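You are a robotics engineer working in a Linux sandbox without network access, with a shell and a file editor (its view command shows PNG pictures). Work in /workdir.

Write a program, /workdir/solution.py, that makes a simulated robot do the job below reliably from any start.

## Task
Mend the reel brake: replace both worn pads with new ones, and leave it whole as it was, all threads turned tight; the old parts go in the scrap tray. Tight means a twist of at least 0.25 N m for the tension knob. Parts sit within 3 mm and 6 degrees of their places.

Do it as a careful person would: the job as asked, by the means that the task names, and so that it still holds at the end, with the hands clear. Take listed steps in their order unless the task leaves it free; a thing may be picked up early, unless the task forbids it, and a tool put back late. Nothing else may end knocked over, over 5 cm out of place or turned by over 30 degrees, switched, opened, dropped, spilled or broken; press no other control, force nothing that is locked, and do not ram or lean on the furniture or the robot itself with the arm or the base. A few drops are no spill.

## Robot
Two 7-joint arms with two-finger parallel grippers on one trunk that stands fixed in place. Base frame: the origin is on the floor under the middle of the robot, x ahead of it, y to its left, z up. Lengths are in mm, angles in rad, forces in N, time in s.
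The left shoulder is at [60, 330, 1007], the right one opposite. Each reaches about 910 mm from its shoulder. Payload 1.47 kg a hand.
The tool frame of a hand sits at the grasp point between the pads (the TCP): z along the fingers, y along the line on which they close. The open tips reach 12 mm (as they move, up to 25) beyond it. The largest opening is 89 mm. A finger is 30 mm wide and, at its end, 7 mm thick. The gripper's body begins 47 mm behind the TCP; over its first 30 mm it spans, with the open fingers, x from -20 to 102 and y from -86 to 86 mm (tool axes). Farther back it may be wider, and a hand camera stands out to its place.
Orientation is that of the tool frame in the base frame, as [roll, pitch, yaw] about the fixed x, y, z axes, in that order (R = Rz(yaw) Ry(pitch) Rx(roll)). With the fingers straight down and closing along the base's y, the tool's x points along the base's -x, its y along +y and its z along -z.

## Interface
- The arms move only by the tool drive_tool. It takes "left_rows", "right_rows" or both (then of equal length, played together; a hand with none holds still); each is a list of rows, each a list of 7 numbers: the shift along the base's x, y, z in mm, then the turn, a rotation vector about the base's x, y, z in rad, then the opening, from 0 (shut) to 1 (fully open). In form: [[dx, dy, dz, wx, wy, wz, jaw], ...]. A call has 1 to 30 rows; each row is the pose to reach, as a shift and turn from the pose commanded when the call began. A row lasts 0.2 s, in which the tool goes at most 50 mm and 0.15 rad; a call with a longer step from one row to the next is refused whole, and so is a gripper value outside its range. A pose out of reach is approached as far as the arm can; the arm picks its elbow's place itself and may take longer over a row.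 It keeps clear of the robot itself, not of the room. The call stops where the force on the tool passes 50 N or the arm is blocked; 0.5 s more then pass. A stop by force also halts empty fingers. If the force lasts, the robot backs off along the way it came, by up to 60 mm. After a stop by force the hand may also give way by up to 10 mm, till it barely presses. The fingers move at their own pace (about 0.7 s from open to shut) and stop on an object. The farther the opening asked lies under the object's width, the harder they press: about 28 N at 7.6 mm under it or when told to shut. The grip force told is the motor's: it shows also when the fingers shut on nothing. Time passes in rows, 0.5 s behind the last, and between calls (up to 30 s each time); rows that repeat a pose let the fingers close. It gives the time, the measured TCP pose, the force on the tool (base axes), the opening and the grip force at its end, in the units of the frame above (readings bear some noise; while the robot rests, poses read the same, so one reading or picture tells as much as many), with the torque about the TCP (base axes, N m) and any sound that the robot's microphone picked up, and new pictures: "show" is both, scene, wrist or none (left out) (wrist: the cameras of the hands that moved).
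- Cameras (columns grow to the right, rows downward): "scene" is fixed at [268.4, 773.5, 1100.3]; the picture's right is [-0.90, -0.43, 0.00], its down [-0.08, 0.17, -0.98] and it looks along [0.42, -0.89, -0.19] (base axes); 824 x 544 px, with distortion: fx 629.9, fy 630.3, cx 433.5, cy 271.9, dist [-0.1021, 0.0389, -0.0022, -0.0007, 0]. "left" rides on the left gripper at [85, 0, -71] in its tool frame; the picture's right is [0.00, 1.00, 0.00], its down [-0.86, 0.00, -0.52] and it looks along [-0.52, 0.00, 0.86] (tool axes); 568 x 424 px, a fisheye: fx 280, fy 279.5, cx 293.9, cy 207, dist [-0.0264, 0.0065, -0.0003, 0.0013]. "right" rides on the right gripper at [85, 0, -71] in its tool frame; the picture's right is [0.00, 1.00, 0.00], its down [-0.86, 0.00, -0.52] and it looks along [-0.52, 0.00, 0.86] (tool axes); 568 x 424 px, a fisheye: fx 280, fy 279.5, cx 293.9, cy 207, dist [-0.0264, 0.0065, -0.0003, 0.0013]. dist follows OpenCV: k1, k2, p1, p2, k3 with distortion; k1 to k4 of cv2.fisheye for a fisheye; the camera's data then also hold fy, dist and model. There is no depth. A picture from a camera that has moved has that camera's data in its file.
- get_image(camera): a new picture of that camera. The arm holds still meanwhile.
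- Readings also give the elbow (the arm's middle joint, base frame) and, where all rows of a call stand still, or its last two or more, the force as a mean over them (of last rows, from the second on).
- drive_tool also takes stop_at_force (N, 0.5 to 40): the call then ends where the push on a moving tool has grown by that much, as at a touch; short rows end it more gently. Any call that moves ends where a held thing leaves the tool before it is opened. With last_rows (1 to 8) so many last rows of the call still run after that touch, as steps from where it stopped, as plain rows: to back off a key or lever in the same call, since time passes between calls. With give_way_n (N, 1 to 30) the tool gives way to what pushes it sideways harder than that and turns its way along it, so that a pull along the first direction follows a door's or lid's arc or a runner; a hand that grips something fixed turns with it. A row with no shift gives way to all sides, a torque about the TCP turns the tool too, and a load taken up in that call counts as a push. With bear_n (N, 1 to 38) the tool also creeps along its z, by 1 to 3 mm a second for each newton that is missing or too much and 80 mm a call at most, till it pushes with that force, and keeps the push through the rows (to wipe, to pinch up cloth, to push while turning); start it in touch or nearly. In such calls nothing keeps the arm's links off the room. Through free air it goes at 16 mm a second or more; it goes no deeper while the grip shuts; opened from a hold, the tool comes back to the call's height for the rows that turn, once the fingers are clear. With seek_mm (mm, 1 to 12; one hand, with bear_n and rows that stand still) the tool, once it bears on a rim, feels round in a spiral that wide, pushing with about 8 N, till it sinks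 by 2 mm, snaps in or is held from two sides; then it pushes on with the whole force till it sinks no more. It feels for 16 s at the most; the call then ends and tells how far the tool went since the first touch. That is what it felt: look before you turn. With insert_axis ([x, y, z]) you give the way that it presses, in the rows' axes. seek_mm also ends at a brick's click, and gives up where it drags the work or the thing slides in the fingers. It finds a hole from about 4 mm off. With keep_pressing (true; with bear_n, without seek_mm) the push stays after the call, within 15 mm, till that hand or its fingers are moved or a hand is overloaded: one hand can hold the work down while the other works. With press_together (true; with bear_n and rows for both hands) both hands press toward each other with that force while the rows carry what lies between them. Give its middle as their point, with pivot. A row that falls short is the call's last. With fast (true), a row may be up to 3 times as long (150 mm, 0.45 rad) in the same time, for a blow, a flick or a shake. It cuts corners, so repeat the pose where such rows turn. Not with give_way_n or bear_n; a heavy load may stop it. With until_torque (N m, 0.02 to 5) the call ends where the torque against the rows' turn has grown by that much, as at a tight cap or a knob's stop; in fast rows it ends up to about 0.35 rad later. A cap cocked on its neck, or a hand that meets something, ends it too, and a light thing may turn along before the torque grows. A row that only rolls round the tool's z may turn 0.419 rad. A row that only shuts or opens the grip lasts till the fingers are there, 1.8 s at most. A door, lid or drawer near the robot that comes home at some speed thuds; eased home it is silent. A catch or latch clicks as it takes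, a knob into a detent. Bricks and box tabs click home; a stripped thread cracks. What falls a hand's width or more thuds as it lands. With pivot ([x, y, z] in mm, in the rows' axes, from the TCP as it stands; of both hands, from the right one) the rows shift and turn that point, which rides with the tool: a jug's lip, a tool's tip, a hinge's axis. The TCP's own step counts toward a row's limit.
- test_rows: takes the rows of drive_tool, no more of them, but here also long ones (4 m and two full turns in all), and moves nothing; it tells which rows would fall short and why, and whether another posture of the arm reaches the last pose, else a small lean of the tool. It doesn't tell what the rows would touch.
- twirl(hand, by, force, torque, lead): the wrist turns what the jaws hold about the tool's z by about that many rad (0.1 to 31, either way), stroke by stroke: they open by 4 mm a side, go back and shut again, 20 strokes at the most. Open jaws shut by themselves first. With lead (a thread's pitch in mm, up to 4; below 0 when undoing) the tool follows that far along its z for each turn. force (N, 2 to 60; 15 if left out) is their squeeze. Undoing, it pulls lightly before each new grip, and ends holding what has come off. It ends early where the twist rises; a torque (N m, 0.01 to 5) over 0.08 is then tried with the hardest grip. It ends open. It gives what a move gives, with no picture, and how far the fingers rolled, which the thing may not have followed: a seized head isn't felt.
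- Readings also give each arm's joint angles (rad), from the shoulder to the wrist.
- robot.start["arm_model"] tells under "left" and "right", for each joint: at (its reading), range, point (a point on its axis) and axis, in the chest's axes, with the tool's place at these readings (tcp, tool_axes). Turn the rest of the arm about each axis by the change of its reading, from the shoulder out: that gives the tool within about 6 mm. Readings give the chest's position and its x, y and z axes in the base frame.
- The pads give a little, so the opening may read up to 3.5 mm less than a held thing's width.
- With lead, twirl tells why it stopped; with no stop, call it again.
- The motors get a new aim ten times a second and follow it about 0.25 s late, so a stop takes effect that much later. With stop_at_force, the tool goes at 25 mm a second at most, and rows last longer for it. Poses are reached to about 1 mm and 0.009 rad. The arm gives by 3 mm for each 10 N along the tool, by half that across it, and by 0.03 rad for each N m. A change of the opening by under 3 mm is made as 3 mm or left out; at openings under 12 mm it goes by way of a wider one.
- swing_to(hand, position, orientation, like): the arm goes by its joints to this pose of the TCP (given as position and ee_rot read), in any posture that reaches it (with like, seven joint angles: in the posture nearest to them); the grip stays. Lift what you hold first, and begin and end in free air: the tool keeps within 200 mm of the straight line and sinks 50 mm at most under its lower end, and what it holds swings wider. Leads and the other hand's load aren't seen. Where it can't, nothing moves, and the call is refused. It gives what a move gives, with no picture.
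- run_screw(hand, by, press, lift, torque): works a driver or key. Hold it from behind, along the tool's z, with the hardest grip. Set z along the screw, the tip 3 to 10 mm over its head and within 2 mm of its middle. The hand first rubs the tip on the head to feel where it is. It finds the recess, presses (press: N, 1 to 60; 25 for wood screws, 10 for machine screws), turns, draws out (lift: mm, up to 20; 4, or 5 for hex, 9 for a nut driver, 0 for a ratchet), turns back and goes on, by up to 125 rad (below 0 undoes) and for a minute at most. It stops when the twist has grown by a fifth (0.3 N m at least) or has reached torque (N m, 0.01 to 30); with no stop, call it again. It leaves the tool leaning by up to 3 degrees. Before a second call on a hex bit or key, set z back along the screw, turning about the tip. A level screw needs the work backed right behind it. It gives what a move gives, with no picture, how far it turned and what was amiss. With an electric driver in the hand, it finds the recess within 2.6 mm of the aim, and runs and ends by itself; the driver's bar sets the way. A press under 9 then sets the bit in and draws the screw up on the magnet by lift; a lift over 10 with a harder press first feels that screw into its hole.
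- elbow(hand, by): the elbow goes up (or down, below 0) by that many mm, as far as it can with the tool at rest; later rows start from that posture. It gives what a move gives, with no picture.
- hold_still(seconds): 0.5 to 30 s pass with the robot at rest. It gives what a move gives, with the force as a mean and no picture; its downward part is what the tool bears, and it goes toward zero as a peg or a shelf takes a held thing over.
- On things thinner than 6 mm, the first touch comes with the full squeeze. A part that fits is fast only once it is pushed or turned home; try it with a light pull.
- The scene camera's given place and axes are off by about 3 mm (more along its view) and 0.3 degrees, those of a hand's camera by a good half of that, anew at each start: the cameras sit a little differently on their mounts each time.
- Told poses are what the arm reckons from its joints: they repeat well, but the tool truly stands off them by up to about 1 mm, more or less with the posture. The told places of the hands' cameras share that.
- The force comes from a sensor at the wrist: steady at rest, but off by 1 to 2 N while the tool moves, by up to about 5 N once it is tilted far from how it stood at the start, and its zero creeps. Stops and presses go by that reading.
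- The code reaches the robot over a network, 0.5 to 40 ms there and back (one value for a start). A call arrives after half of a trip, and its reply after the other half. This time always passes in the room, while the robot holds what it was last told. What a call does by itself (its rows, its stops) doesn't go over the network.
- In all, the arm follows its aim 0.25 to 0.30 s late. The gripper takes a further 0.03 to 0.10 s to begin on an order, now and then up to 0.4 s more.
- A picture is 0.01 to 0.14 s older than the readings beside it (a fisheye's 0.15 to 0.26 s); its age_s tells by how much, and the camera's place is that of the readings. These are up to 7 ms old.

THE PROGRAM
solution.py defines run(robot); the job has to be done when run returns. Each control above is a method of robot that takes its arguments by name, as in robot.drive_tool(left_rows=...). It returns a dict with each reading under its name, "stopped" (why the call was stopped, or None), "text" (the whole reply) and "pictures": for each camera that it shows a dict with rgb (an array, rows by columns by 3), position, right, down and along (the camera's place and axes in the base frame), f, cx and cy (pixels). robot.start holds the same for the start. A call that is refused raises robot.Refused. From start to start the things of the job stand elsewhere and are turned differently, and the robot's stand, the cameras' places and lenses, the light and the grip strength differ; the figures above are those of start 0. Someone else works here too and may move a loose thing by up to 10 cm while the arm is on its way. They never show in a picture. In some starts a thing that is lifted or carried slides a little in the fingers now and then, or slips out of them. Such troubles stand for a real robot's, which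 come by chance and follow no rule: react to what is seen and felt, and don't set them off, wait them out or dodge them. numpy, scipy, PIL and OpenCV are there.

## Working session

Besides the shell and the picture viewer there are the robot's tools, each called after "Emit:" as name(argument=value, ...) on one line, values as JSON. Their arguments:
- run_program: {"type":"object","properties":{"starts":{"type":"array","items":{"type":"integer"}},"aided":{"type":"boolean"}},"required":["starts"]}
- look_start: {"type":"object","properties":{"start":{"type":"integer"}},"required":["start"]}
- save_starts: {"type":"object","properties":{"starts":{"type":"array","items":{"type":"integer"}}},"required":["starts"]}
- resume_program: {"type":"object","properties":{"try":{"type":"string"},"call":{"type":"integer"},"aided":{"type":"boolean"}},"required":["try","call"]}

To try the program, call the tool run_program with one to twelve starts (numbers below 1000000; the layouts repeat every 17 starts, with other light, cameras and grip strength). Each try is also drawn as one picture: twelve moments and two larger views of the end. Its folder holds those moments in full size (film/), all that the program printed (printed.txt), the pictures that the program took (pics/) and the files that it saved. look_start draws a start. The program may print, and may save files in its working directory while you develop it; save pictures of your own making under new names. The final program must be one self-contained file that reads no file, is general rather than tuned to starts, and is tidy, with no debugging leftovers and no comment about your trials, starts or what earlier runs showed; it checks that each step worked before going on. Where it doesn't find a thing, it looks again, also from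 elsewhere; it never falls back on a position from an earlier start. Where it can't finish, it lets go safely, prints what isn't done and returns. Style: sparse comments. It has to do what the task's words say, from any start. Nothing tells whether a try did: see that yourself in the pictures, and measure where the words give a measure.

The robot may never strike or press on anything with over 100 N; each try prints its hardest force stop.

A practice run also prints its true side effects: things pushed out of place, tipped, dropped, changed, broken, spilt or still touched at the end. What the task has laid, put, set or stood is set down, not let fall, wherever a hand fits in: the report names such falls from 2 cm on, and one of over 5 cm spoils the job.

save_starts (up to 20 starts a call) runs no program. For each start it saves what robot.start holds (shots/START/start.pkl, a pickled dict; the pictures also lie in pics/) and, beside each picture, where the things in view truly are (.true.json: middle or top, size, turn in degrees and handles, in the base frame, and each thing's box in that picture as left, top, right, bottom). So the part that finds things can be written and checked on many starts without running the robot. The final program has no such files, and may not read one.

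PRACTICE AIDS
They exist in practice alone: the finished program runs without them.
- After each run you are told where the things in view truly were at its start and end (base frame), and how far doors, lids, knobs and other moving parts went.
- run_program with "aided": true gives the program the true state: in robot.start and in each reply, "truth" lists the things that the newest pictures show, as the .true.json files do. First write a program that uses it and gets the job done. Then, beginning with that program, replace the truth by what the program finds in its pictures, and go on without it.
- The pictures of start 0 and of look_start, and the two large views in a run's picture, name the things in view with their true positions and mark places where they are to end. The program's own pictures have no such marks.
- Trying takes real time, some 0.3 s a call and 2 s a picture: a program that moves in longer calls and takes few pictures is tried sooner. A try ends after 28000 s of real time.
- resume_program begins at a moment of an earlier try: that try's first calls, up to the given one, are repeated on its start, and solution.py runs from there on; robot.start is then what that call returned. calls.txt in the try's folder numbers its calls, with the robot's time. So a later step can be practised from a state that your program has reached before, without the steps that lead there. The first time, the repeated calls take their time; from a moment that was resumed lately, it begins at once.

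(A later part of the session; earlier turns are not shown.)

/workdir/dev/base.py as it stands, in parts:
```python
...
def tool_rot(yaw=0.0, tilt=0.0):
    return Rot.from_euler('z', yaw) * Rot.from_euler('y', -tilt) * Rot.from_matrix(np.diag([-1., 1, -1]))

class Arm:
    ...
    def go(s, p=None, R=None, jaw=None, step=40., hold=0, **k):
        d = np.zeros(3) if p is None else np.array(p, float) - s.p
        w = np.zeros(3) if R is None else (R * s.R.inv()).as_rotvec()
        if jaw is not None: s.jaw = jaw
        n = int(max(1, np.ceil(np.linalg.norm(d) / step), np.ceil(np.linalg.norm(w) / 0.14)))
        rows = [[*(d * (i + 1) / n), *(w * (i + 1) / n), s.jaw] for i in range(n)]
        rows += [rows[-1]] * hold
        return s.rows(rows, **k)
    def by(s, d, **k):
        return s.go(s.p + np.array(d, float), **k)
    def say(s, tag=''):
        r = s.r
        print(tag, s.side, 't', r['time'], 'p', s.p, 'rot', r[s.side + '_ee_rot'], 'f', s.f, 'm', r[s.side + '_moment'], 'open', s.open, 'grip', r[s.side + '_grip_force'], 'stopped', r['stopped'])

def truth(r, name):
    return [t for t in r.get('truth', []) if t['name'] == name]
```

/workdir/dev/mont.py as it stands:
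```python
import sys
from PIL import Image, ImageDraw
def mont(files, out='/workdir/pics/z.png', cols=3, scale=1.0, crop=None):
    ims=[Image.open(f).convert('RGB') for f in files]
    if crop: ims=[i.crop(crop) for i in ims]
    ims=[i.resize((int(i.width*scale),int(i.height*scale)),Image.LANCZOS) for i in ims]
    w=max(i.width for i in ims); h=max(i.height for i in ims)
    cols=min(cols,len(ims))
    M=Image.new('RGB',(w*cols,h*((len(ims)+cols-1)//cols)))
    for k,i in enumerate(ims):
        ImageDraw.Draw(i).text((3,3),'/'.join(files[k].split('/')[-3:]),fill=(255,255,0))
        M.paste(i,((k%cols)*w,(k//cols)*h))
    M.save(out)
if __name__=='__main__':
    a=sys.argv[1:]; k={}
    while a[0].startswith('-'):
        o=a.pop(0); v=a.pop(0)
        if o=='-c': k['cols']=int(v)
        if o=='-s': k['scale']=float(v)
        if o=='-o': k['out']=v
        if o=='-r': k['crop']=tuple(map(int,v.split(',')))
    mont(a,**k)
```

Emit:
resume_program(try="002_start5", call=9, aided=true)

```text
start 5: the program ran to its end; ended at 159 s after 31 calls; force stops 0; side effects: brake knob is still touched; picture: runs/004_start5/film.png
truly, at the start (base frame, mm): brake pad middle [532.0, 169.0, 755.0], turned -58.0 degrees; brake disc middle [630.0, 80.0, 811.0], turned -90.0 degrees; brake pad middle [612.0, 219.0, 755.0], turned -58.0 degrees; pressure plate middle [630.0, 80.0, 829.0], turned -90.0 degrees; coil spring middle [630.0, 80.0, 850.0], turned -90.0 degrees; spring collar middle [630.0, 80.0, 870.0], turned -90.0 degrees; tension knob middle [630.0, 80.0, 886.0], turned -90.0 degrees; worn pad middle [630.0, 80.0, 801.0], turned -90.0 degrees; worn pad middle [630.0, 80.0, 821.0], turned -90.0 degrees; scrap tray top [607.0, -221.0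, 744.0], turned -109.0 degrees
truly, at the end (base frame, mm): brake pad middle [532.0, 169.0, 755.0], turned -58.0 degrees; brake disc middle [630.0, 80.0, 811.0], turned -90.0 degrees; brake pad middle [612.0, 219.0, 755.0], turned -58.0 degrees; pressure plate middle [630.0, 80.0, 829.0], turned -90.0 degrees; coil spring middle [630.0, 80.0, 850.0], turned -90.0 degrees; spring collar middle [630.0, 80.0, 870.0], turned -90.0 degrees; tension knob middle [630.0, 79.0, 942.0], turned 30.0 degrees; worn pad middle [630.0, 80.0, 801.0], turned -90.0 degrees; worn pad middle [630.0, 80.0, 821.0], turned -90.0 degrees; scrap tray top [607.0, -221.0, 744.0], turned -109.0 degrees; pad rest middle [572.0, 194.0, 746.0], turned -58.0 degrees; reel brake leaflet middle [899.0, 6.0, 873.0], turned -87.0 degrees; scrap tray middle [607.0, -221.0, 755.0], turned -109.0 degrees
2.313]
pull left t 126.8 p [629.9  80.9 903.5] rot [-3.128, -0.005, 2.088] f [ 3.4  1.3 -7.3] m [-0.05, -0.08, -0.05] open 49.7 grip 28.0 stopped None
[{'name': 'tension knob', 'centre': [630.0, 80.0, 893.0], 'size': [50.0, 44.0, 22.0], 'yaw': 30.0, 'tilt': 0, 'foot_top_z': [882.0, 904.0]}]
real 10.093946933746338
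grip left t 133.1 p [629.3  80.  903.3] rot [-3.131, 0.0, -2.105] f [-2.5  1.8  0.6] m [0.1, 0.09, -0.01] open 49.7 grip 28.0 stopped None
turned left t 136.1 p [629.9  81.4 904.9] rot [-3.128, -0.004, 2.089] f [-3.3  4.3  2.2] m [0.01, -0.02, -0.05] open 49.7 grip 28.4 stopped None
[0.763, 0.634, -0.49, 1.408, 0.314, 1.189, 2.321]
pull left t 137.0 p [629.9  81.4 904.9] rot [-3.128, -0.007, 2.093] f [ 1.4  2.8 -6.1] m [0.01, -0.08, -0.05] open 49.7 grip 28.1 stopped None
[{'name': 'tension knob', 'centre': [630.0, 80.0, 895.0], 'size': [50.0, 44.0, 22.0], 'yaw': -90.0, 'tilt': 0, 'foot_top_z': [884.0, 906.0]}]
real 11.298933744430542
grip left t 143.3 p [629.5  80.3 904.1] rot [-3.129, 0.0, -2.106] f [-2.3  1.7  0.5] m [0.12, 0.1, -0.01] open 49.7 grip 28.0 stopped None
turned left t 146.1 p [630.1  81.2 905.3] rot [-3.127, -0.002, 2.086] f [-1.   2.9 -0.1] m [-0.02, -0.05, -0.06] open 49.7 grip 27.7 stopped None
[0.78, 0.637, -0.517, 1.407, 0.332, 1.192, 2.309]
pull left t 147.1 p [630.1  81.1 905.3] rot [-3.127, -0.004, 2.087] f [ 2.9  1.7 -7.3] m [-0.04, -0.11, -0.01] open 49.7 grip 27.6 stopped None
[{'name': 'tension knob', 'centre': [630.0, 80.0, 896.0], 'size': [50.0, 44.0, 22.0], 'yaw': 150.0, 'tilt': 0, 'foot_top_z': [885.0, 907.0]}]
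real 10.069298267364502
grip left t 153.4 p [629.4  80.4 905.6] rot [-3.127, 0.0, -2.109] f [-2.9  1.9  0.5] m [-0.04, -0.01, -0.01] open 49.7 grip 27.8 stopped None
turned left t 156.2 p [629.7  81.1 906.3] rot [-3.124, -0.005, 2.091] f [0.  2.4 0.4] m [0.04, -0.05, 0.0] open 49.7 grip 27.8 stopped None
[0.773, 0.641, -0.511, 1.396, 0.33, 1.204, 2.314]
pull left t 157.2 p [629.8  80.6 911.7] rot [-3.126, -0.001, 2.086] f [-0.3  2.6 -0.9] m [-0.02, 0.02, -0.01] open 49.7 grip 27.6 stopped None
up left t 159.4 p [630.1  80.1 952.1] rot [-3.126, 0.0, 2.084] f [ 0.1  0.1 -0.8] m [-0.02, 0.01, -0.01] open 49.7 grip 27.9 stopped None
[{'name': 'tension knob', 'centre': [630.0, 79.0, 942.0], 'size': [50.0, 44.0, 22.0], 'yaw': 30.0, 'tilt': 0, 'foot_top_z': [931.0, 953.0]}] [{'name': 'spring collar', 'centre': [630.0, 80.0, 870.0], 'size': [38.0, 38.0, 9.0], 'yaw': -90.0, 'tilt': 0, 'foot_top_z': [866.0, 875.0]}]
```

```bash
cd /workdir; cut -c1-200 runs/004_start5/printed.txt | head -70
```

```text
at left t 109.5 p [629.7  79.9 900.7] rot [-3.128, -0.002, -0.012] f [ 0.  -0.2 -0.2] m [0.02, -0.01, 0.0] open 70.6 grip 0.2 stopped None
wound left t 111.2 p [630.3  79.7 901.9] rot [-3.127, 0.003, -2.111] f [0.2 0.  0.2] m [0.0, 0.02, -0.02] open 70.6 grip 0.0 stopped None
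[0.248, 0.574, 0.22, 1.454, -0.134, 1.114, -1.62]
grip left t 113.0 p [629.6  80.5 901.5] rot [-3.131, 0.0, -2.11] f [-1.5  1.1 -0.1] m [0.18, 0.1, -0.02] open 49.7 grip 27.9 stopped None
turned left t 115.8 p [630.1  80.9 902.8] rot [-3.129, -0.004, 2.089] f [-1.7  3.   1.4] m [-0.02, 0.01, -0.05] open 49.7 grip 28.3 stopped None
[0.768, 0.639, -0.499, 1.408, 0.319, 1.185, 2.318]
pull left t 116.7 p [630.1  80.8 902.9] rot [-3.129, -0.007, 2.087] f [ 2.7  1.6 -7.3] m [-0.02, -0.12, -0.03] open 49.7 grip 27.7 stopped None
[{'name': 'tension knob', 'centre': [630.0, 80.0, 892.0], 'size': [50.0, 44.0, 22.0], 'yaw': 149.0, 'tilt': 0, 'foot_top_z': [881.0, 903.0]}]
real 10.23395323753357
grip left t 123.0 p [629.7  80.5 902.1] rot [-3.131, -0.002, -2.107] f [-3.3  1.6  0.7] m [0.02, -0.09, -0.02] open 49.7 grip 28.2 stopped None
turned left t 125.8 p [629.9  80.9 903.5] rot [-3.128, -0.002, 2.086] f [-1.3  2.9  0.9] m [0.01, 0.02, -0.04] open 49.7 grip 27.6 stopped None
[0.768, 0.637, -0.497, 1.408, 0.321, 1.187, 2.313]
pull left t 126.8 p [629.9  80.9 903.5] rot [-3.128, -0.005, 2.088] f [ 3.4  1.3 -7.3] m [-0.05, -0.08, -0.05] open 49.7 grip 28.0 stopped None
[{'name': 'tension knob', 'centre': [630.0, 80.0, 893.0], 'size': [50.0, 44.0, 22.0], 'yaw': 30.0, 'tilt': 0, 'foot_top_z': [882.0, 904.0]}]
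real 10.093946933746338
grip left t 133.1 p [629.3  80.  903.3] rot [-3.131, 0.0, -2.105] f [-2.5  1.8  0.6] m [0.1, 0.09, -0.01] open 49.7 grip 28.0 stopped None
turned left t 136.1 p [629.9  81.4 904.9] rot [-3.128, -0.004, 2.089] f [-3.3  4.3  2.2] m [0.01, -0.02, -0.05] open 49.7 grip 28.4 stopped None
[0.763, 0.634, -0.49, 1.408, 0.314, 1.189, 2.321]
pull left t 137.0 p [629.9  81.4 904.9] rot [-3.128, -0.007, 2.093] f [ 1.4  2.8 -6.1] m [0.01, -0.08, -0.05] open 49.7 grip 28.1 stopped None
[{'name': 'tension knob', 'centre': [630.0, 80.0, 895.0], 'size': [50.0, 44.0, 22.0], 'yaw': -90.0, 'tilt': 0, 'foot_top_z': [884.0, 906.0]}]
real 11.298933744430542
grip left t 143.3 p [629.5  80.3 904.1] rot [-3.129, 0.0, -2.106] f [-2.3  1.7  0.5] m [0.12, 0.1, -0.01] open 49.7 grip 28.0 stopped None
turned left t 146.1 p [630.1  81.2 905.3] rot [-3.127, -0.002, 2.086] f [-1.   2.9 -0.1] m [-0.02, -0.05, -0.06] open 49.7 grip 27.7 stopped None
[0.78, 0.637, -0.517, 1.407, 0.332, 1.192, 2.309]
pull left t 147.1 p [630.1  81.1 905.3] rot [-3.127, -0.004, 2.087] f [ 2.9  1.7 -7.3] m [-0.04, -0.11, -0.01] open 49.7 grip 27.6 stopped None
[{'name': 'tension knob', 'centre': [630.0, 80.0, 896.0], 'size': [50.0, 44.0, 22.0], 'yaw': 150.0, 'tilt': 0, 'foot_top_z': [885.0, 907.0]}]
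real 10.069298267364502
grip left t 153.4 p [629.4  80.4 905.6] rot [-3.127, 0.0, -2.109] f [-2.9  1.9  0.5] m [-0.04, -0.01, -0.01] open 49.7 grip 27.8 stopped None
turned left t 156.2 p [629.7  81.1 906.3] rot [-3.124, -0.005, 2.091] f [0.  2.4 0.4] m [0.04, -0.05, 0.0] open 49.7 grip 27.8 stopped None
[0.773, 0.641, -0.511, 1.396, 0.33, 1.204, 2.314]
pull left t 157.2 p [629.8  80.6 911.7] rot [-3.126, -0.001, 2.086] f [-0.3  2.6 -0.9] m [-0.02, 0.02, -0.01] open 49.7 grip 27.6 stopped None
up left t 159.4 p [630.1  80.1 952.1] rot [-3.126, 0.0, 2.084] f [ 0.1  0.1 -0.8] m [-0.02, 0.01, -0.01] open 49.7 grip 27.9 stopped None
[{'name': 'tension knob', 'centre': [630.0, 79.0, 942.0], 'size': [50.0, 44.0, 22.0], 'yaw': 30.0, 'tilt': 0, 'foot_top_z': [931.0, 953.0]}] [{'name': 'spring collar', 'centre': [630.0, 80.0, 870.0], 
```

```bash
cd /workdir; cat > dev/e3.py <<'EOF'

def run(robot):
    L = Arm(robot, 'left'); L.jaw = 0
    R = Arm(robot, 'right')
    L.go(None, tool_rot(0, 0), show='both'); L.say('turned')
    L.go([480, 330, 950])
    L.go([480, 330, 780], hold=1, show='wrist')
    L.by([0, 0, -30], stop_at_force=3, show='both'); L.say('down'); print(truth(L.r, 'tension knob'))
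    L.go(jaw=1.0)
    L.by([0, 0, 80], show='wrist'); print(truth(L.r, 'tension knob'))
    L.by([0, 0, 120])
    L.go([630, 80, 930], hold=2, show='both'); L.say('over')
    L.go([630, 80, 930], tool_rot(0, 0.7), hold=2, show='both'); L.say('tilt'); print(L.r['left_joint angles'])
    L.go([600, 80, 905], tool_rot(0, 0.7), hold=2, show='both'); L.say('tilt')
    L.go([570, 80, 860], tool_rot(0, 0.7), hold=2, show='both'); L.say('tilt')
    L.go([570, 80, 820], tool_rot(0, 0.7), hold=2, show='both'); L.say('tilt'); print(L.r['left_joint angles'])
EOF
cat dev/base.py dev/e3.py > solution.py
```

```text
(no output)
```

Emit:
resume_program(try="004_start5", call=40, aided=true)

```text
start 5: the program ran to its end; ended at 179 s after 12 calls; force stops 0; side effects: none; picture: runs/005_start5/film.png
truly, at the start (base frame, mm): brake pad middle [532.0, 169.0, 755.0], turned -58.0 degrees; brake disc middle [630.0, 80.0, 811.0], turned -90.0 degrees; brake pad middle [612.0, 219.0, 755.0], turned -58.0 degrees; pressure plate middle [630.0, 80.0, 829.0], turned -90.0 degrees; coil spring middle [630.0, 80.0, 850.0], turned -90.0 degrees; spring collar middle [630.0, 80.0, 870.0], turned -90.0 degrees; tension knob middle [630.0, 80.0, 886.0], turned -90.0 degrees; worn pad middle [630.0, 80.0, 801.0], turned -90.0 degrees; worn pad middle [630.0, 80.0, 821.0], turned -90.0 degrees; scrap tray top [607.0, -221.0, 744.0], turned -109.0 degrees
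truly, at the end (base frame, mm): brake pad middle [532.0, 169.0, 755.0], turned -58.0 degrees; brake disc middle [630.0, 80.0, 811.0], turned -90.0 degrees; brake pad middle [612.0, 219.0, 755.0], turned -58.0 degrees; pressure plate middle [630.0, 80.0, 829.0], turned -90.0 degrees; coil spring middle [630.0, 80.0, 850.0], turned -90.0 degrees; spring collar middle [630.0, 80.0, 870.0], turned -90.0 degrees; tension knob middle [481.0, 330.0, 751.0], turned 92.0 degrees; worn pad middle [630.0, 80.0, 801.0], turned -90.0 degrees; worn pad middle [630.0, 80.0, 821.0], turned -90.0 degrees; scrap tray top [607.0, -221.0, 744.0], turned -109.0 degrees; pad rest middle [572.0, 194.0, 746.0], turned -58.0 degrees; scrap tray middle [607.0, -221.0, 755.0], turned -109.0 degrees; reel brake leaflet middle [899.0, 6.0, 873.0], turned -87.0 degrees
turned left t 161.6 p [630.   78.5 952.3] rot [3.137, -0.002, 3.136] f [ 0.   0.4 -0.9] m [-0.05, 0.01, -0.01] open 49.7 grip 28.5 stopped None
down left t 167.2 p [480.2 330.5 763.3] rot [3.138, 0.0, -3.142] f [0.2 0.1 0.3] m [-0.03, 0.0, 0.01] open 49.7 grip 27.9 stopped stopped in row 1 (left hand): the force on the tool changed by as much as was asked; the commanded pose now lies on the row's line, as far along as the tool got
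[{'name': 'tension knob', 'centre': [481.0, 330.0, 753.0], 'size': [50.0, 44.0, 22.0], 'yaw': 91.0, 'tilt': 1, 'foot_top_z': [741.0, 764.0]}]
[{'name': 'tension knob', 'centre': [481.0, 330.0, 751.0], 'size': [50.0, 44.0, 22.0], 'yaw': 92.0, 'tilt': 0, 'foot_top_z': [740.0, 762.0]}]
over left t 173.2 p [630.6  79.5 929.6] rot [3.14, -0.002, 3.14] f [ 0.   0.3 -0.2] m [-0.05, 0.0, 0.0] open 88.9 grip 0.1 stopped None
tilt left t 175.4 p [629.9  79.8 930. ] rot [3.138, 0.7, 3.138] f [ 0.2 -0.8  0.1] m [0.08, 0.03, 0.06] open 88.9 grip 0.0 stopped None
[1.735, 1.213, -1.538, 1.995, 1.473, 0.721, 2.8]
tilt left t 176.6 p [599.4  80.4 905.2] rot [-3.135, 0.703, -3.135] f [ 0.  -1.  -0.1] m [0.11, -0.01, 0.08] open 88.9 grip 0.1 stopped None
tilt left t 178.0 p [570.5  80.2 860. ] rot [3.14, 0.698, -3.14] f [ 0.4 -1.2 -0.3] m [0.13, 0.02, 0.11] open 88.9 grip 0.0 stopped None
tilt left t 179.4 p [569.9  79.9 820.1] rot [3.14, 0.698, 3.136] f [-0.2 -0.8 -0.3] m [0.08, -0.05, 0.07] open 88.9 grip 0.1 stopped None
[1.869, 1.297, -1.332, 2.168, 1.775, 0.562, 2.684]
```

```bash
cd /workdir; tail -3 runs/004_start5/calls.txt; ls runs runs/005_start5/pics; python3 dev/mont.py -c 3 runs/005_start5/pics/*left.png
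```

```text
38 156.2 s drive_tool
39 157.2 s drive_tool
40 159.4 s drive_tool
runs:
002_start5
003_start5
004_start5
005_start5

runs/005_start5/pics:
053_left.json
053_left.png
053_scene.json
053_scene.png
054_left.json
054_left.png
054_scene.json
054_scene.png
056_left.json
056_left.png
057_left.json
057_left.png
057_scene.json
057_scene.png
059_left.json
059_left.png
061_left.json
061_left.png
061_scene.json
061_scene.png
062_left.json
062_left.png
062_scene.json
062_scene.png
063_left.json
063_left.png
063_scene.json
063_scene.png
064_left.json
064_left.png
064_scene.json
064_scene.png
065_left.json
065_left.png
065_scene.json
065_scene.png
```

```bash
cd /workdir; P=runs/005_start5/pics; python3 dev/mont.py -c 3 $P/056_left.png $P/059_left.png $P/061_left.png $P/062_left.png $P/063_left.png $P/064_left.png $P/065_left.png; python3 dev/mont.py -o pics/z2.png -c 3 -s 1.6 -r 130,100,520,480 $P/057_scene.png $P/062_scene.png $P/065_scene.png
```

```text
(no output)
```

View /workdir/pics/z.png

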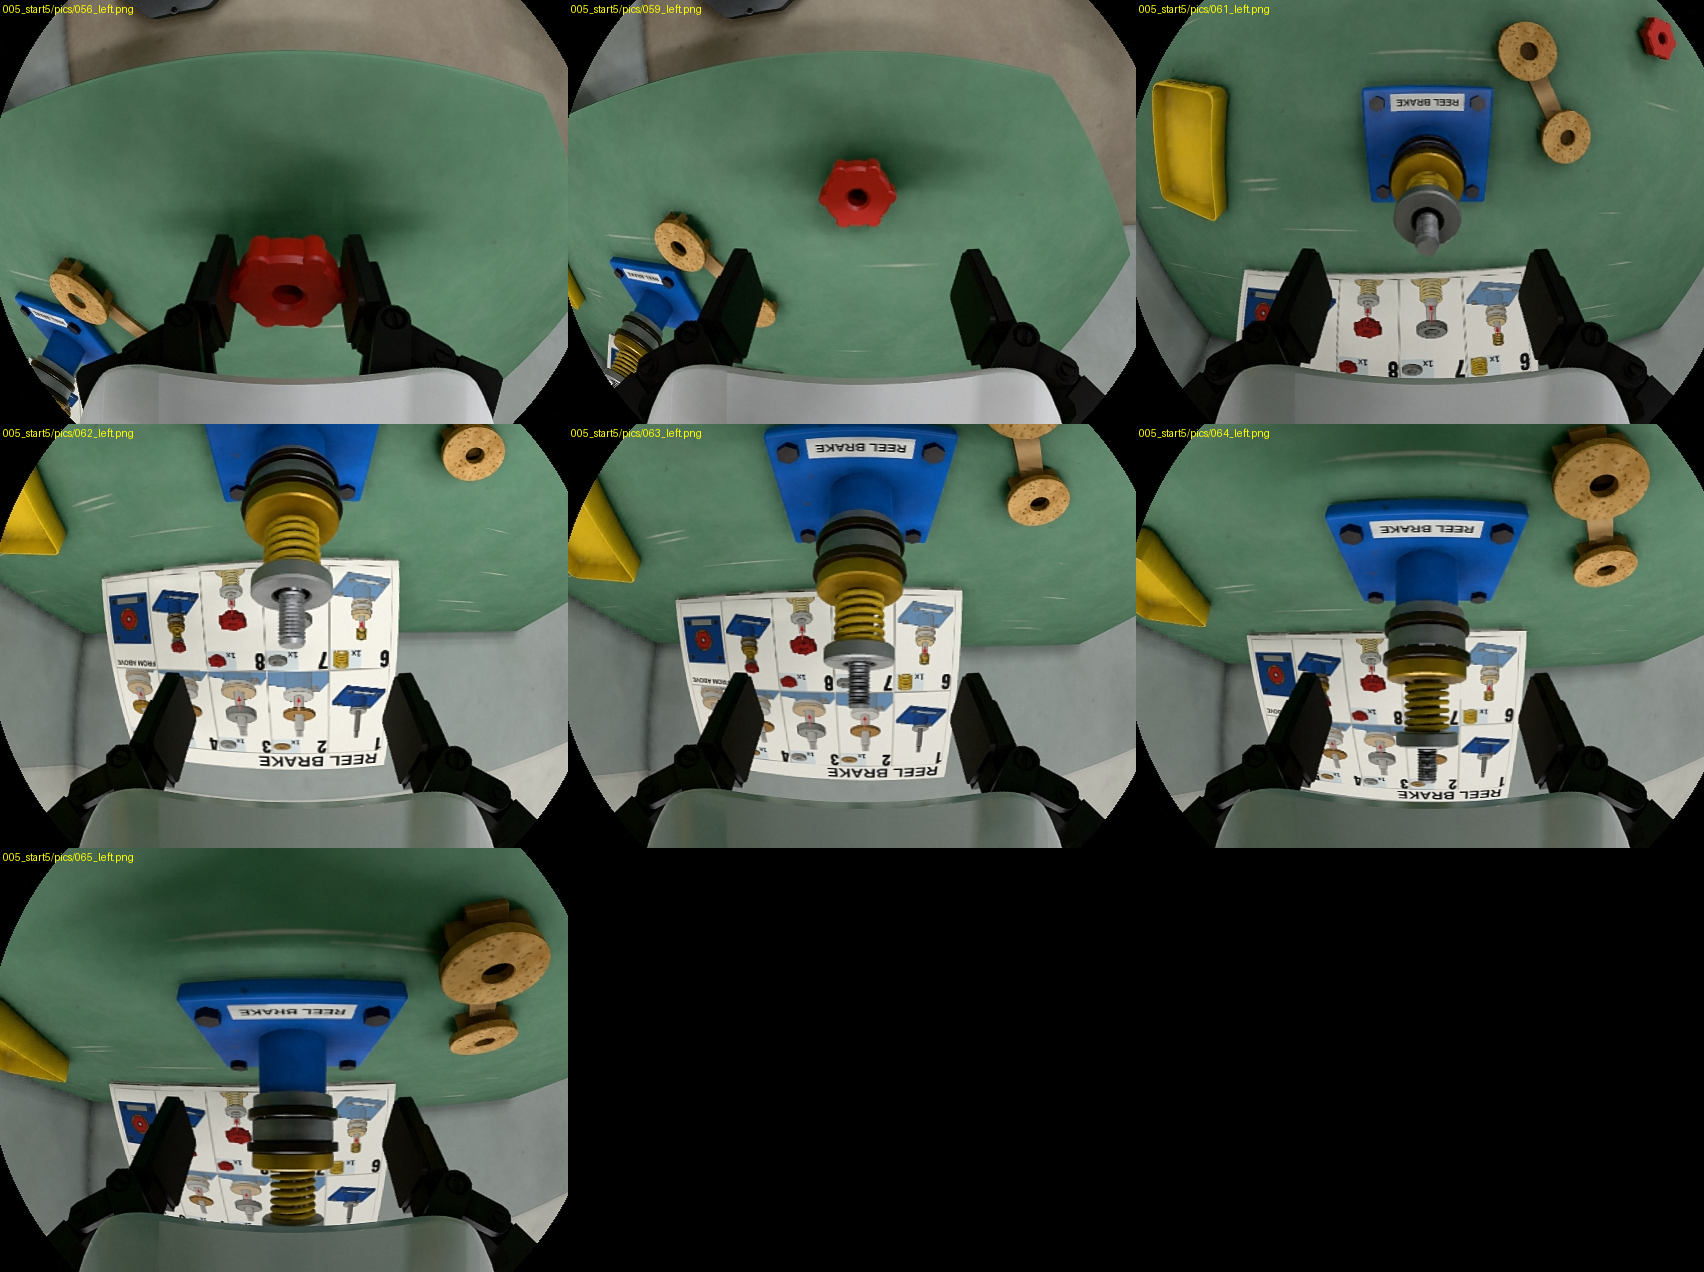

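View /workdir/pics/z2.png

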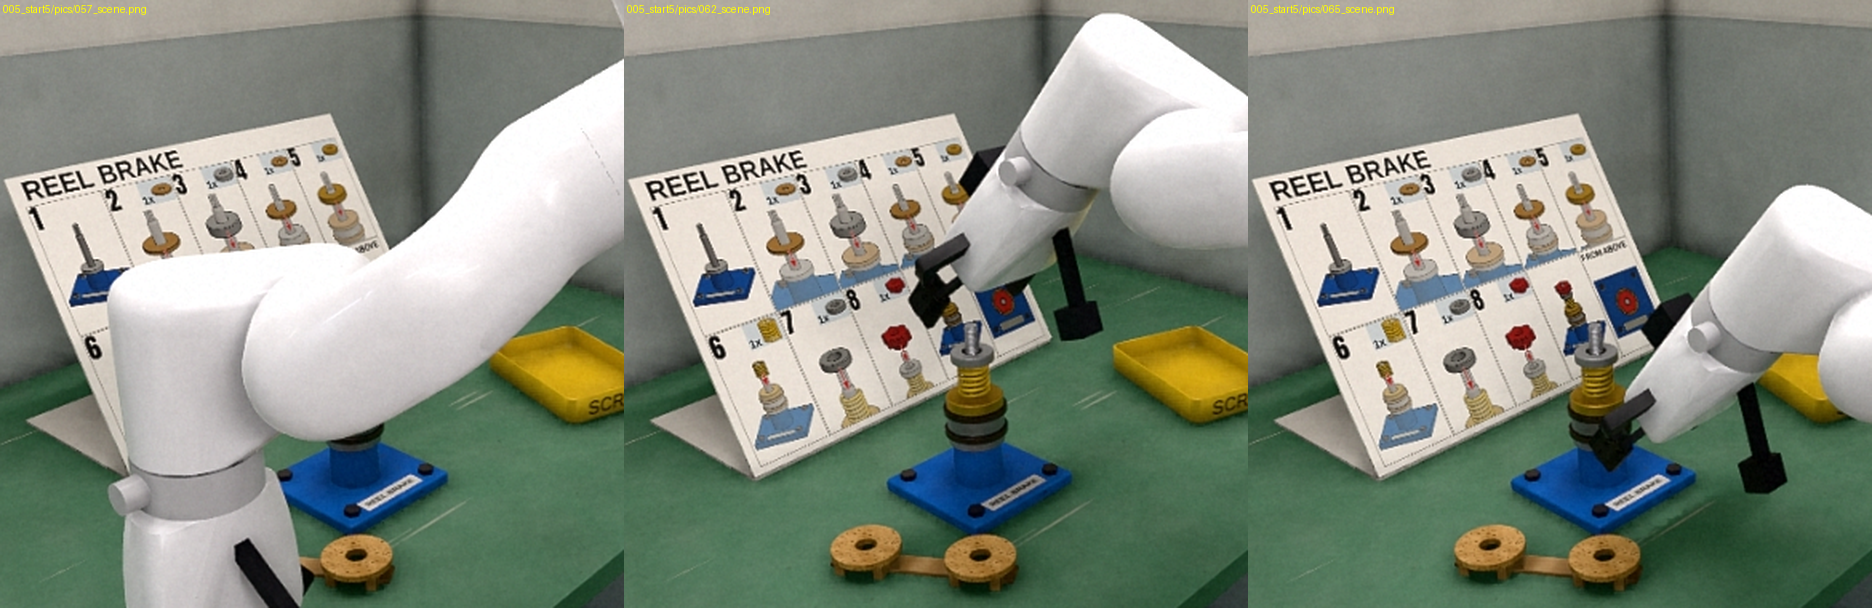

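```bash
cd /workdir; cat >> dev/base.py <<'EOF'

def tip(opening):
    y = opening / 2 - 9.4
    return 12 + np.sqrt(54.7 ** 2 - y ** 2) - 42

def tcp_for(xy, corner_z, width, yaw, tilt, ahead=2.0):
    t = tip(width)
    fwd = np.array([np.cos(yaw), np.sin(yaw)])
    off = t * np.sin(tilt) - 15 * np.cos(tilt) + ahead
    return np.array([*(np.array(xy[:2]) - off * fwd), corner_z + t * np.cos(tilt) + 15 * np.sin(tilt)])
EOF
cat > dev/e4.py <<'EOF'

def run(robot):
    L = Arm(robot, 'left'); L.jaw = 1
    c = np.array([630., 80]); yaw = -0.3; T = 0.63
    Rt = tool_rot(yaw, T)
    L.go([560, 100, 940], Rt)
    jobs = [('spring collar', 38, 862, [480, 420], 866), ('coil spring', 28, 838, [560, 420], 834), ('pressure plate', 50, 825.5, [560, 510], 824),
            ('worn pad', 56, 816, [620, 330], 818), ('brake disc', 50, 805.5, [700, 400], 804), ('worn pad', 56, 796, [700, 500], 798)]
    for name, w, cz, spot, bottom in jobs:
        p = tcp_for(c, cz, w, yaw, T)
        L.go([p[0], p[1], 945], Rt, jaw=(w + 20) / 89, hold=1, show='wrist')
        L.go(p, hold=1); L.say(name + ' at')
        L.go(jaw=0.0, show='both'); L.say('grip')
        L.go([p[0], p[1], p[2] + 905 - min(cz, bottom)], hold=1, show='both'); L.say('lifted'); print([t for t in L.r['truth'] if t['name'] == name])
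        q = tcp_for(spot, 740 + max(1.5, cz - bottom), w, 0.1, T)
        L.go([q[0], q[1], L.p[2]], tool_rot(0.1, T))
        L.go(q + [0, 0, 8], hold=1)
        L.by([0, 0, -12], stop_at_force=3, step=2, show='wrist'); L.say('down'); print(q, L.r['left_joint angles'], L.r['left_elbow'])
        L.go(jaw=(w + 20) / 89)
        L.by([0, 0, 90], hold=1, show='wrist'); print([t for t in L.r['truth'] if t['name'] == name])
        L.go([L.p[0], L.p[1], 945])
    L.go([600, 90, 945], Rt, jaw=1, hold=2, show='both')
    L.go([580, 95, 880], Rt, hold=2, show='both')
EOF
cat dev/base.py dev/e4.py > solution.py; tail -2 runs/005_start5/calls.txt
```

```text
51 178.0 s drive_tool
52 179.4 s drive_tool
```

Emit:
resume_program(try="005_start5", call=51, aided=true)

```text
start 5: the program ran to its end; ended at 281 s after 63 calls; force stops 0; side effects: none; picture: runs/006_start5/film.png
truly, at the start (base frame, mm): brake pad middle [532.0, 169.0, 755.0], turned -58.0 degrees; brake disc middle [630.0, 80.0, 811.0], turned -90.0 degrees; brake pad middle [612.0, 219.0, 755.0], turned -58.0 degrees; pressure plate middle [630.0, 80.0, 829.0], turned -90.0 degrees; coil spring middle [630.0, 80.0, 850.0], turned -90.0 degrees; spring collar middle [630.0, 80.0, 870.0], turned -90.0 degrees; tension knob middle [630.0, 80.0, 886.0], turned -90.0 degrees; worn pad middle [630.0, 80.0, 801.0], turned -90.0 degrees; worn pad middle [630.0, 80.0, 821.0], turned -90.0 degrees; scrap tray top [607.0, -221.0, 744.0], turned -109.0 degrees
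truly, at the end (base frame, mm): brake pad middle [532.0, 169.0, 755.0], turned -58.0 degrees; brake disc middle [701.0, 399.0, 747.0], turned -69.0 degrees; brake pad middle [612.0, 219.0, 755.0], turned -58.0 degrees; coil spring middle [561.0, 418.0, 756.0], turned -70.0 degrees; tension knob middle [481.0, 330.0, 751.0], turned 92.0 degrees; worn pad middle [702.0, 498.0, 743.0], turned -68.0 degrees; worn pad middle [620.0, 328.0, 743.0], turned -70.0 degrees; scrap tray top [607.0, -221.0, 744.0], turned -109.0 degrees; pad rest middle [572.0, 194.0, 746.0], turned -58.0 degrees; reel brake leaflet middle [899.0, 6.0, 873.0], turned -87.0 degrees; scrap tray middle [607.0, -221.0, 755.0], turned -109.0 degrees
 0, 'foot_top_z': [740.0, 746.0]}]
brake disc at left t 246.7 p [626.9  81.  831.5] rot [3.135, 0.628, 2.843] f [ 0.1 -1.1 -0.1] m [0.13, -0.01, 0.07] open 69.8 grip 0.0 stopped None
grip left t 248.4 p [627.3  81.9 832. ] rot [3.135, 0.628, 2.841] f [ 2.5  0.3 -0.3] m [0.17, -0.09, 0.08] open 48.2 grip 27.5 stopped None
lifted left t 249.8 p [626.4  80.8 933.3] rot [3.138, 0.626, 2.843] f [ 0.4 -1.5 -2.2] m [0.18, 0.03, 0.09] open 48.2 grip 27.9 stopped None
[{'name': 'brake disc', 'centre': [629.0, 79.0, 912.0], 'size': [50.0, 50.0, 14.0], 'yaw': -92.0, 'tilt': 0, 'foot_top_z': [905.0, 919.0]}]
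down left t 255.7 p [696.9 400.4 768.5] rot [-3.141, 0.63, -3.042] f [ 0.6 -0.5 -0.1] m [0.06, 0.01, 0.08] open 48.2 grip 27.9 stopped stopped in row 6 (left hand): the force on the tool changed by as much as was asked; the commanded pose now lies on the row's line, as far along as the tool got
[696.92 399.69 768.46] [0.897, 1.159, -1.121, 1.885, 1.95, 0.654, 1.962] [270.0, 141.9, 1103.0]
[{'name': 'brake disc', 'centre': [701.0, 399.0, 747.0], 'size': [50.0, 50.0, 14.0], 'yaw': -69.0, 'tilt': 0, 'foot_top_z': [740.0, 754.0]}]
worn pad at left t 263.4 p [627.6  80.  822.6] rot [-3.141, 0.636, 2.84] f [ 0.  -1.3 -0.2] m [0.15, -0.02, 0.09] open 76.0 grip 0.2 stopped None
grip left t 265.1 p [628.1  81.4 823.3] rot [3.135, 0.637, 2.841] f [0.2 1.1 1.7] m [0.23, -0.1, 0.1] open 54.0 grip 27.7 stopped None
lifted left t 266.5 p [626.4  78.5 930.3] rot [3.14, 0.633, 2.841] f [ 0.5 -1.5 -0.1] m [0.18, 0.05, 0.09] open 54.4 grip 27.7 stopped None
[{'name': 'worn pad', 'centre': [629.0, 77.0, 906.0], 'size': [56.0, 56.0, 6.0], 'yaw': -91.0, 'tilt': 5, 'foot_top_z': [900.0, 912.0]}, {'name': 'worn pad', 'centre': [620.0, 328.0, 743.0], 'size': [56.0, 56.0, 6.0], 'yaw': -70.0, 'tilt': 0, 'foot_top_z': [740.0, 746.0]}]
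down left t 272.8 p [698.2 499.8 768.9] rot [-3.136, 0.633, -3.039] f [ 0.  -0.8  0. ] m [0.08, 0.01, 0.06] open 54.4 grip 27.6 stopped stopped in row 6 (left hand): the force on the tool changed by as much as was asked; the commanded pose now lies on the row's line, as far along as the tool got
[697.5  499.75 767.66] [0.646, 1.133, -1.086, 1.812, 1.939, 0.73, 1.803] [307.9, 200.8, 1109.0]
[{'name': 'worn pad', 'centre': [702.0, 498.0, 743.0], 'size': [56.0, 56.0, 6.0], 'yaw': -68.0, 'tilt': 0, 'foot_top_z': [740.0, 746.0]}, {'name': 'worn pad', 'centre': [620.0, 328.0, 743.0], 'size': [56.0, 56.0, 6.0], 'yaw': -70.0, 'tilt': 0, 'foot_top_z': [740.0, 746.0]}]
```

```bash
cd /workdir; cut -c1-330 runs/006_start5/printed.txt | head -30; ls runs/006_start5/pics/*left.png | tr '\n' ' '
```

```text
spring collar at left t 181.7 p [626.3  81.9 890.1] rot [3.141, 0.623, 2.845] f [ 0.  -1.2 -0.2] m [0.13, -0.04, 0.09] open 58.0 grip 0.1 stopped None
grip left t 183.4 p [626.5  82.2 890.4] rot [3.138, 0.623, 2.847] f [0.2 1.4 0.1] m [0.18, -0.02, 0.09] open 36.7 grip 28.0 stopped None
lifted left t 184.7 p [625.8  80.3 932.7] rot [3.14, 0.623, 2.847] f [ 0.  -1.3 -0.5] m [0.15, -0.03, 0.09] open 36.7 grip 28.0 stopped None
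[{'name': 'spring collar', 'centre': [629.0, 78.0, 913.0], 'size': [38.0, 38.0, 9.0], 'yaw': -90.0, 'tilt': 0, 'foot_top_z': [909.0, 918.0]}]
down left t 190.6 p [476.1 419.2 769.1] rot [3.14, 0.632, -3.044] f [-0.2 -0.5  0.2] m [0.07, 0.01, 0.04] open 36.7 grip 27.8 stopped stopped in row 6 (left hand): the force on the tool changed by as much as was asked; the commanded pose now lies on the row's line, as far along as the tool got
[476.09 419.61 769.61] [1.354, 0.944, -1.339, 2.646, 2.258, 0.773, 1.503] [161.9, 102.1, 1169.0]
[{'name': 'spring collar', 'centre': [478.0, 418.0, 744.0], 'size': [38.0, 38.0, 9.0], 'yaw': -69.0, 'tilt': 0, 'foot_top_z': [740.0, 749.0]}]
coil spring at left t 198.7 p [625.1  81.5 866.1] rot [-3.135, 0.632, 2.844] f [ 0.2 -1.3 -0.4] m [0.15, -0.02, 0.09] open 47.9 grip 0.1 stopped None
grip left t 199.6 p [625.4  82.2 866.9] rot [-3.136, 0.632, 2.843] f [ 0.3 -0.6 -0.3] m [0.21, -0.06, 0.12] open 27.4 grip 27.9 stopped None
lifted left t 200.8 p [626.1  80.2 937.8] rot [-3.134, 0.632, 2.841] f [ 0.2 -1.1 -0.9] m [0.1, -0.03, 0.06] open 27.4 grip 27.7 stopped None
[{'name': 'coil spring', 'centre': [630.0, 78.0, 921.0], 'size': [28.0, 28.0, 32.0], 'yaw': -93.0, 'tilt': 0, 'foot_top_z': [905.0, 937.0]}]
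down left t 206.6 p [556.2 419.1 773. ] rot [3.134, 0.627, -3.04] f [-0.1 -0.5  0.3] m [0.06, -0.01, 0.05] open 27.4 grip 28.0 stopped stopped in row 6 (left hand): the force on the tool changed by as much as was asked; the commanded pose now lies on the row's line, as far along as the tool got
[555.7  419.57 772.64] [1.176, 1.004, -1.255, 2.386, 2.142, 0.726, 1.653] [204.8, 113.1, 1151.0]
[{'name': 'coil spring', 'centre': [561.0, 418.0, 756.0], 'size': [28.0, 28.0, 32.0], 'yaw': -70.0, 'tilt': 0, 'foot_top_z': [740.0, 772.0]}]
pressure plate at left t 214.2 p [626.4  80.8 852.9] rot [-3.14, 0.632, 2.845] f [ 0.  -1.4 -0.3] m [0.17, -0.02, 0.1] open 70.6 grip 0.0 stopped None
grip left t 215.9 p [626.9  82.1 853.2] rot [3.14, 0.634, 2.843] f [ 0.1  1.  -0.3] m [0.22, -0.08, 0.14] open 48.2 grip 28.2 stopped None
lifted left t 217.3 p [627.   79.1 932.9] rot [-3.141, 0.634, 2.842] f [-0.1 -1.1 -2. ] m [0.13, -0.05, 0.09] open 48.2 grip 27.4 stopped None
[{'name': 'pressure plate', 'centre': [630.0, 77.0, 908.0], 'size': [50.0, 50.0, 10.0], 'yaw': -91.0, 'tilt': 0, 'foot_top_z': [903.0, 913.0]}]
down left t 223.0 p [556.9 509.8 773.8] rot [3.142, 0.628, -3.045] f [ 0.  -0.5  0.3] m [0.07, -0.02, 0.03] open 48.2 grip 27.2 stopped stopped in row 4 (left hand): the force on the tool changed by as much as was asked; the commanded pose now lies on the row's line, as far along as the tool got
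[556.92 509.69 768.46] [0.841, 0.911, -1.199, 2.3, 2.066, 0.787, 1.449] [259.0, 181.1, 1171.0]
[{'name': 'pressure plate', 'centre': [561.0, 509.0, 745.0], 'size': [50.0, 50.0, 10.0], 'yaw': -69.0, 'tilt': 0, 'foot_top_z': [740.0, 750.0]}]
worn pad at left t 231.1 p [627.3  81.6 841.9] rot [3.14, 0.633, 2.847] f [ 0.2 -1.4 -0.4] m [0.16, 0.0, 0.1] open 75.6 grip 0.1 stopped None
grip left t 232.8 p [627.7  81.9 842.3] rot [3.14, 0.632, 2.847] f [-1.3  1.  -0.1] m [0.16, 0.01, 0.08] open 54.4 grip 27.8 stopped None
lifted left t 234.2 p [627.6  80.2 931.4] rot [-3.141, 0.633, 2.848] f [ 0.4 -1.2 -0.3] m [0.15, 0.01, 0.08] open 54.0 grip 27.7 stopped None
[{'name': 'worn pad', 'centre': [630.0, 80.0, 801.0], 'size': [56.0, 56.0, 6.0], 'yaw': -91.0, 'tilt': 0, 'foot_top_z': [798.0, 804.0]}, {'name': 'worn pad', 'centre': [630.0, 78.0, 910.0], 'size': [56.0, 56.0, 6.0], 'yaw': -91.0, 'tilt': 0, 'foot_top_z': [907.0, 913.0]}]
down left t 239.4 p [617.1 329.2 770.2] rot [-3.141, 0.632, -3.047] f [-0.5 -0.6  0.6] m [0.05, -0.06, 0.03] open 54.0 grip 26.7 stopped stopped in row 5 (left hand): the force on the tool changed by as much as was asked; the commanded pose now lies on the row's line, as far along as the tool got
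[617.5  329.75 767.66] [1.265, 1.122, -1.197, 2.189, 2.068, 0.628, 1.967] [188.7, 84.9, 1117.1]
[{'name': 'worn pad', 'centre': [630.0, 80.0, 801.0], 'size': [56.0, 56.0, 6.0], 'yaw': -91.0, 'tilt': 0, 'foot_top_z': [798.0, 804.0]}, {'name': 'worn pad', 'centre': [620.0, 328.0, 743.0], 'size': [56.0, 56.0, 6.0], 'yaw': -70.0, 'tilt': 0, 'foot_top_z': [740.0, 746.0]}]
brake disc at left t 246.7 p [626.9  81.  831.5] rot [3.135, 0.628, 2.843] f [ 0.1 -1.1 -0.1] m [0.13, -0.01, 0.07] open 69.8 grip 0.0 stopped None
grip left t 248.4 p [627.3  81.9 832. ] rot [3.135, 0.628, 2.841] f [ 2.5  0.3 -0.3] m [0.17, -0.09, 0.08] open 48.2 grip 27.5 stopped None
runs/006_start5/pics/068_left.png runs/006_start5/pics/070_left.png runs/006_start5/pics/072_left.png runs/006_start5/pics/073_left.png runs/006_start5/pics/076_left.png runs/006_start5/pics/078_left.png runs/006_start5/pics/081_left.png runs/006_start5/pics/083_left.png runs/006_start5/pics/084_left.png runs/006_start5/pics/087_left.png runs/006_start5/pics/089_left.png runs/006_start5/pics/091_left.png runs/006_start5/pics/094_left.png runs/006_start5/pics/095_left.png runs/006_start5/pics/098_left.png runs/006_start5/pics/100_left.png runs/006_start5/pics/102_left.png runs/006_start5/pics/105_left.png runs/006_start5/pics/106_left.png runs/006_start5/pics/109_left.png runs/006_start5/pics/111_left.png runs/006_start5/pics/113_left.png runs/006_start5/pics/116_left.png runs/006_start5/pics/117_left.png runs/006_start5/pics/120_left.png runs/006_start5/pics/122_left.png runs/006_start5/pics/124_left.png runs/006_start5/pics/127_left.png runs/006_start5/pics/128_left.png runs/006_start5/pics/131_left.png runs/006_start5/pics/133_left.png runs/006_start5/pics/135_left.png runs/006_start5/pics/136_left.png 
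```

```bash
cd /workdir; P=runs/006_start5/pics; python3 dev/mont.py -c 4 -s 1.2 -r 110,20,480,400 $P/073_left.png $P/084_left.png $P/095_left.png $P/106_left.png $P/117_left.png $P/127_left.png $P/128_left.png $P/133_left.png $P/078_left.png $P/089_left.png $P/100_left.png $P/122_left.png; python3 dev/mont.py -o pics/z2.png -c 3 -s 2.5 -r 180,40,400,330 $P/124_left.png $P/135_left.png $P/136_left.png
```

```text
(no output)
```

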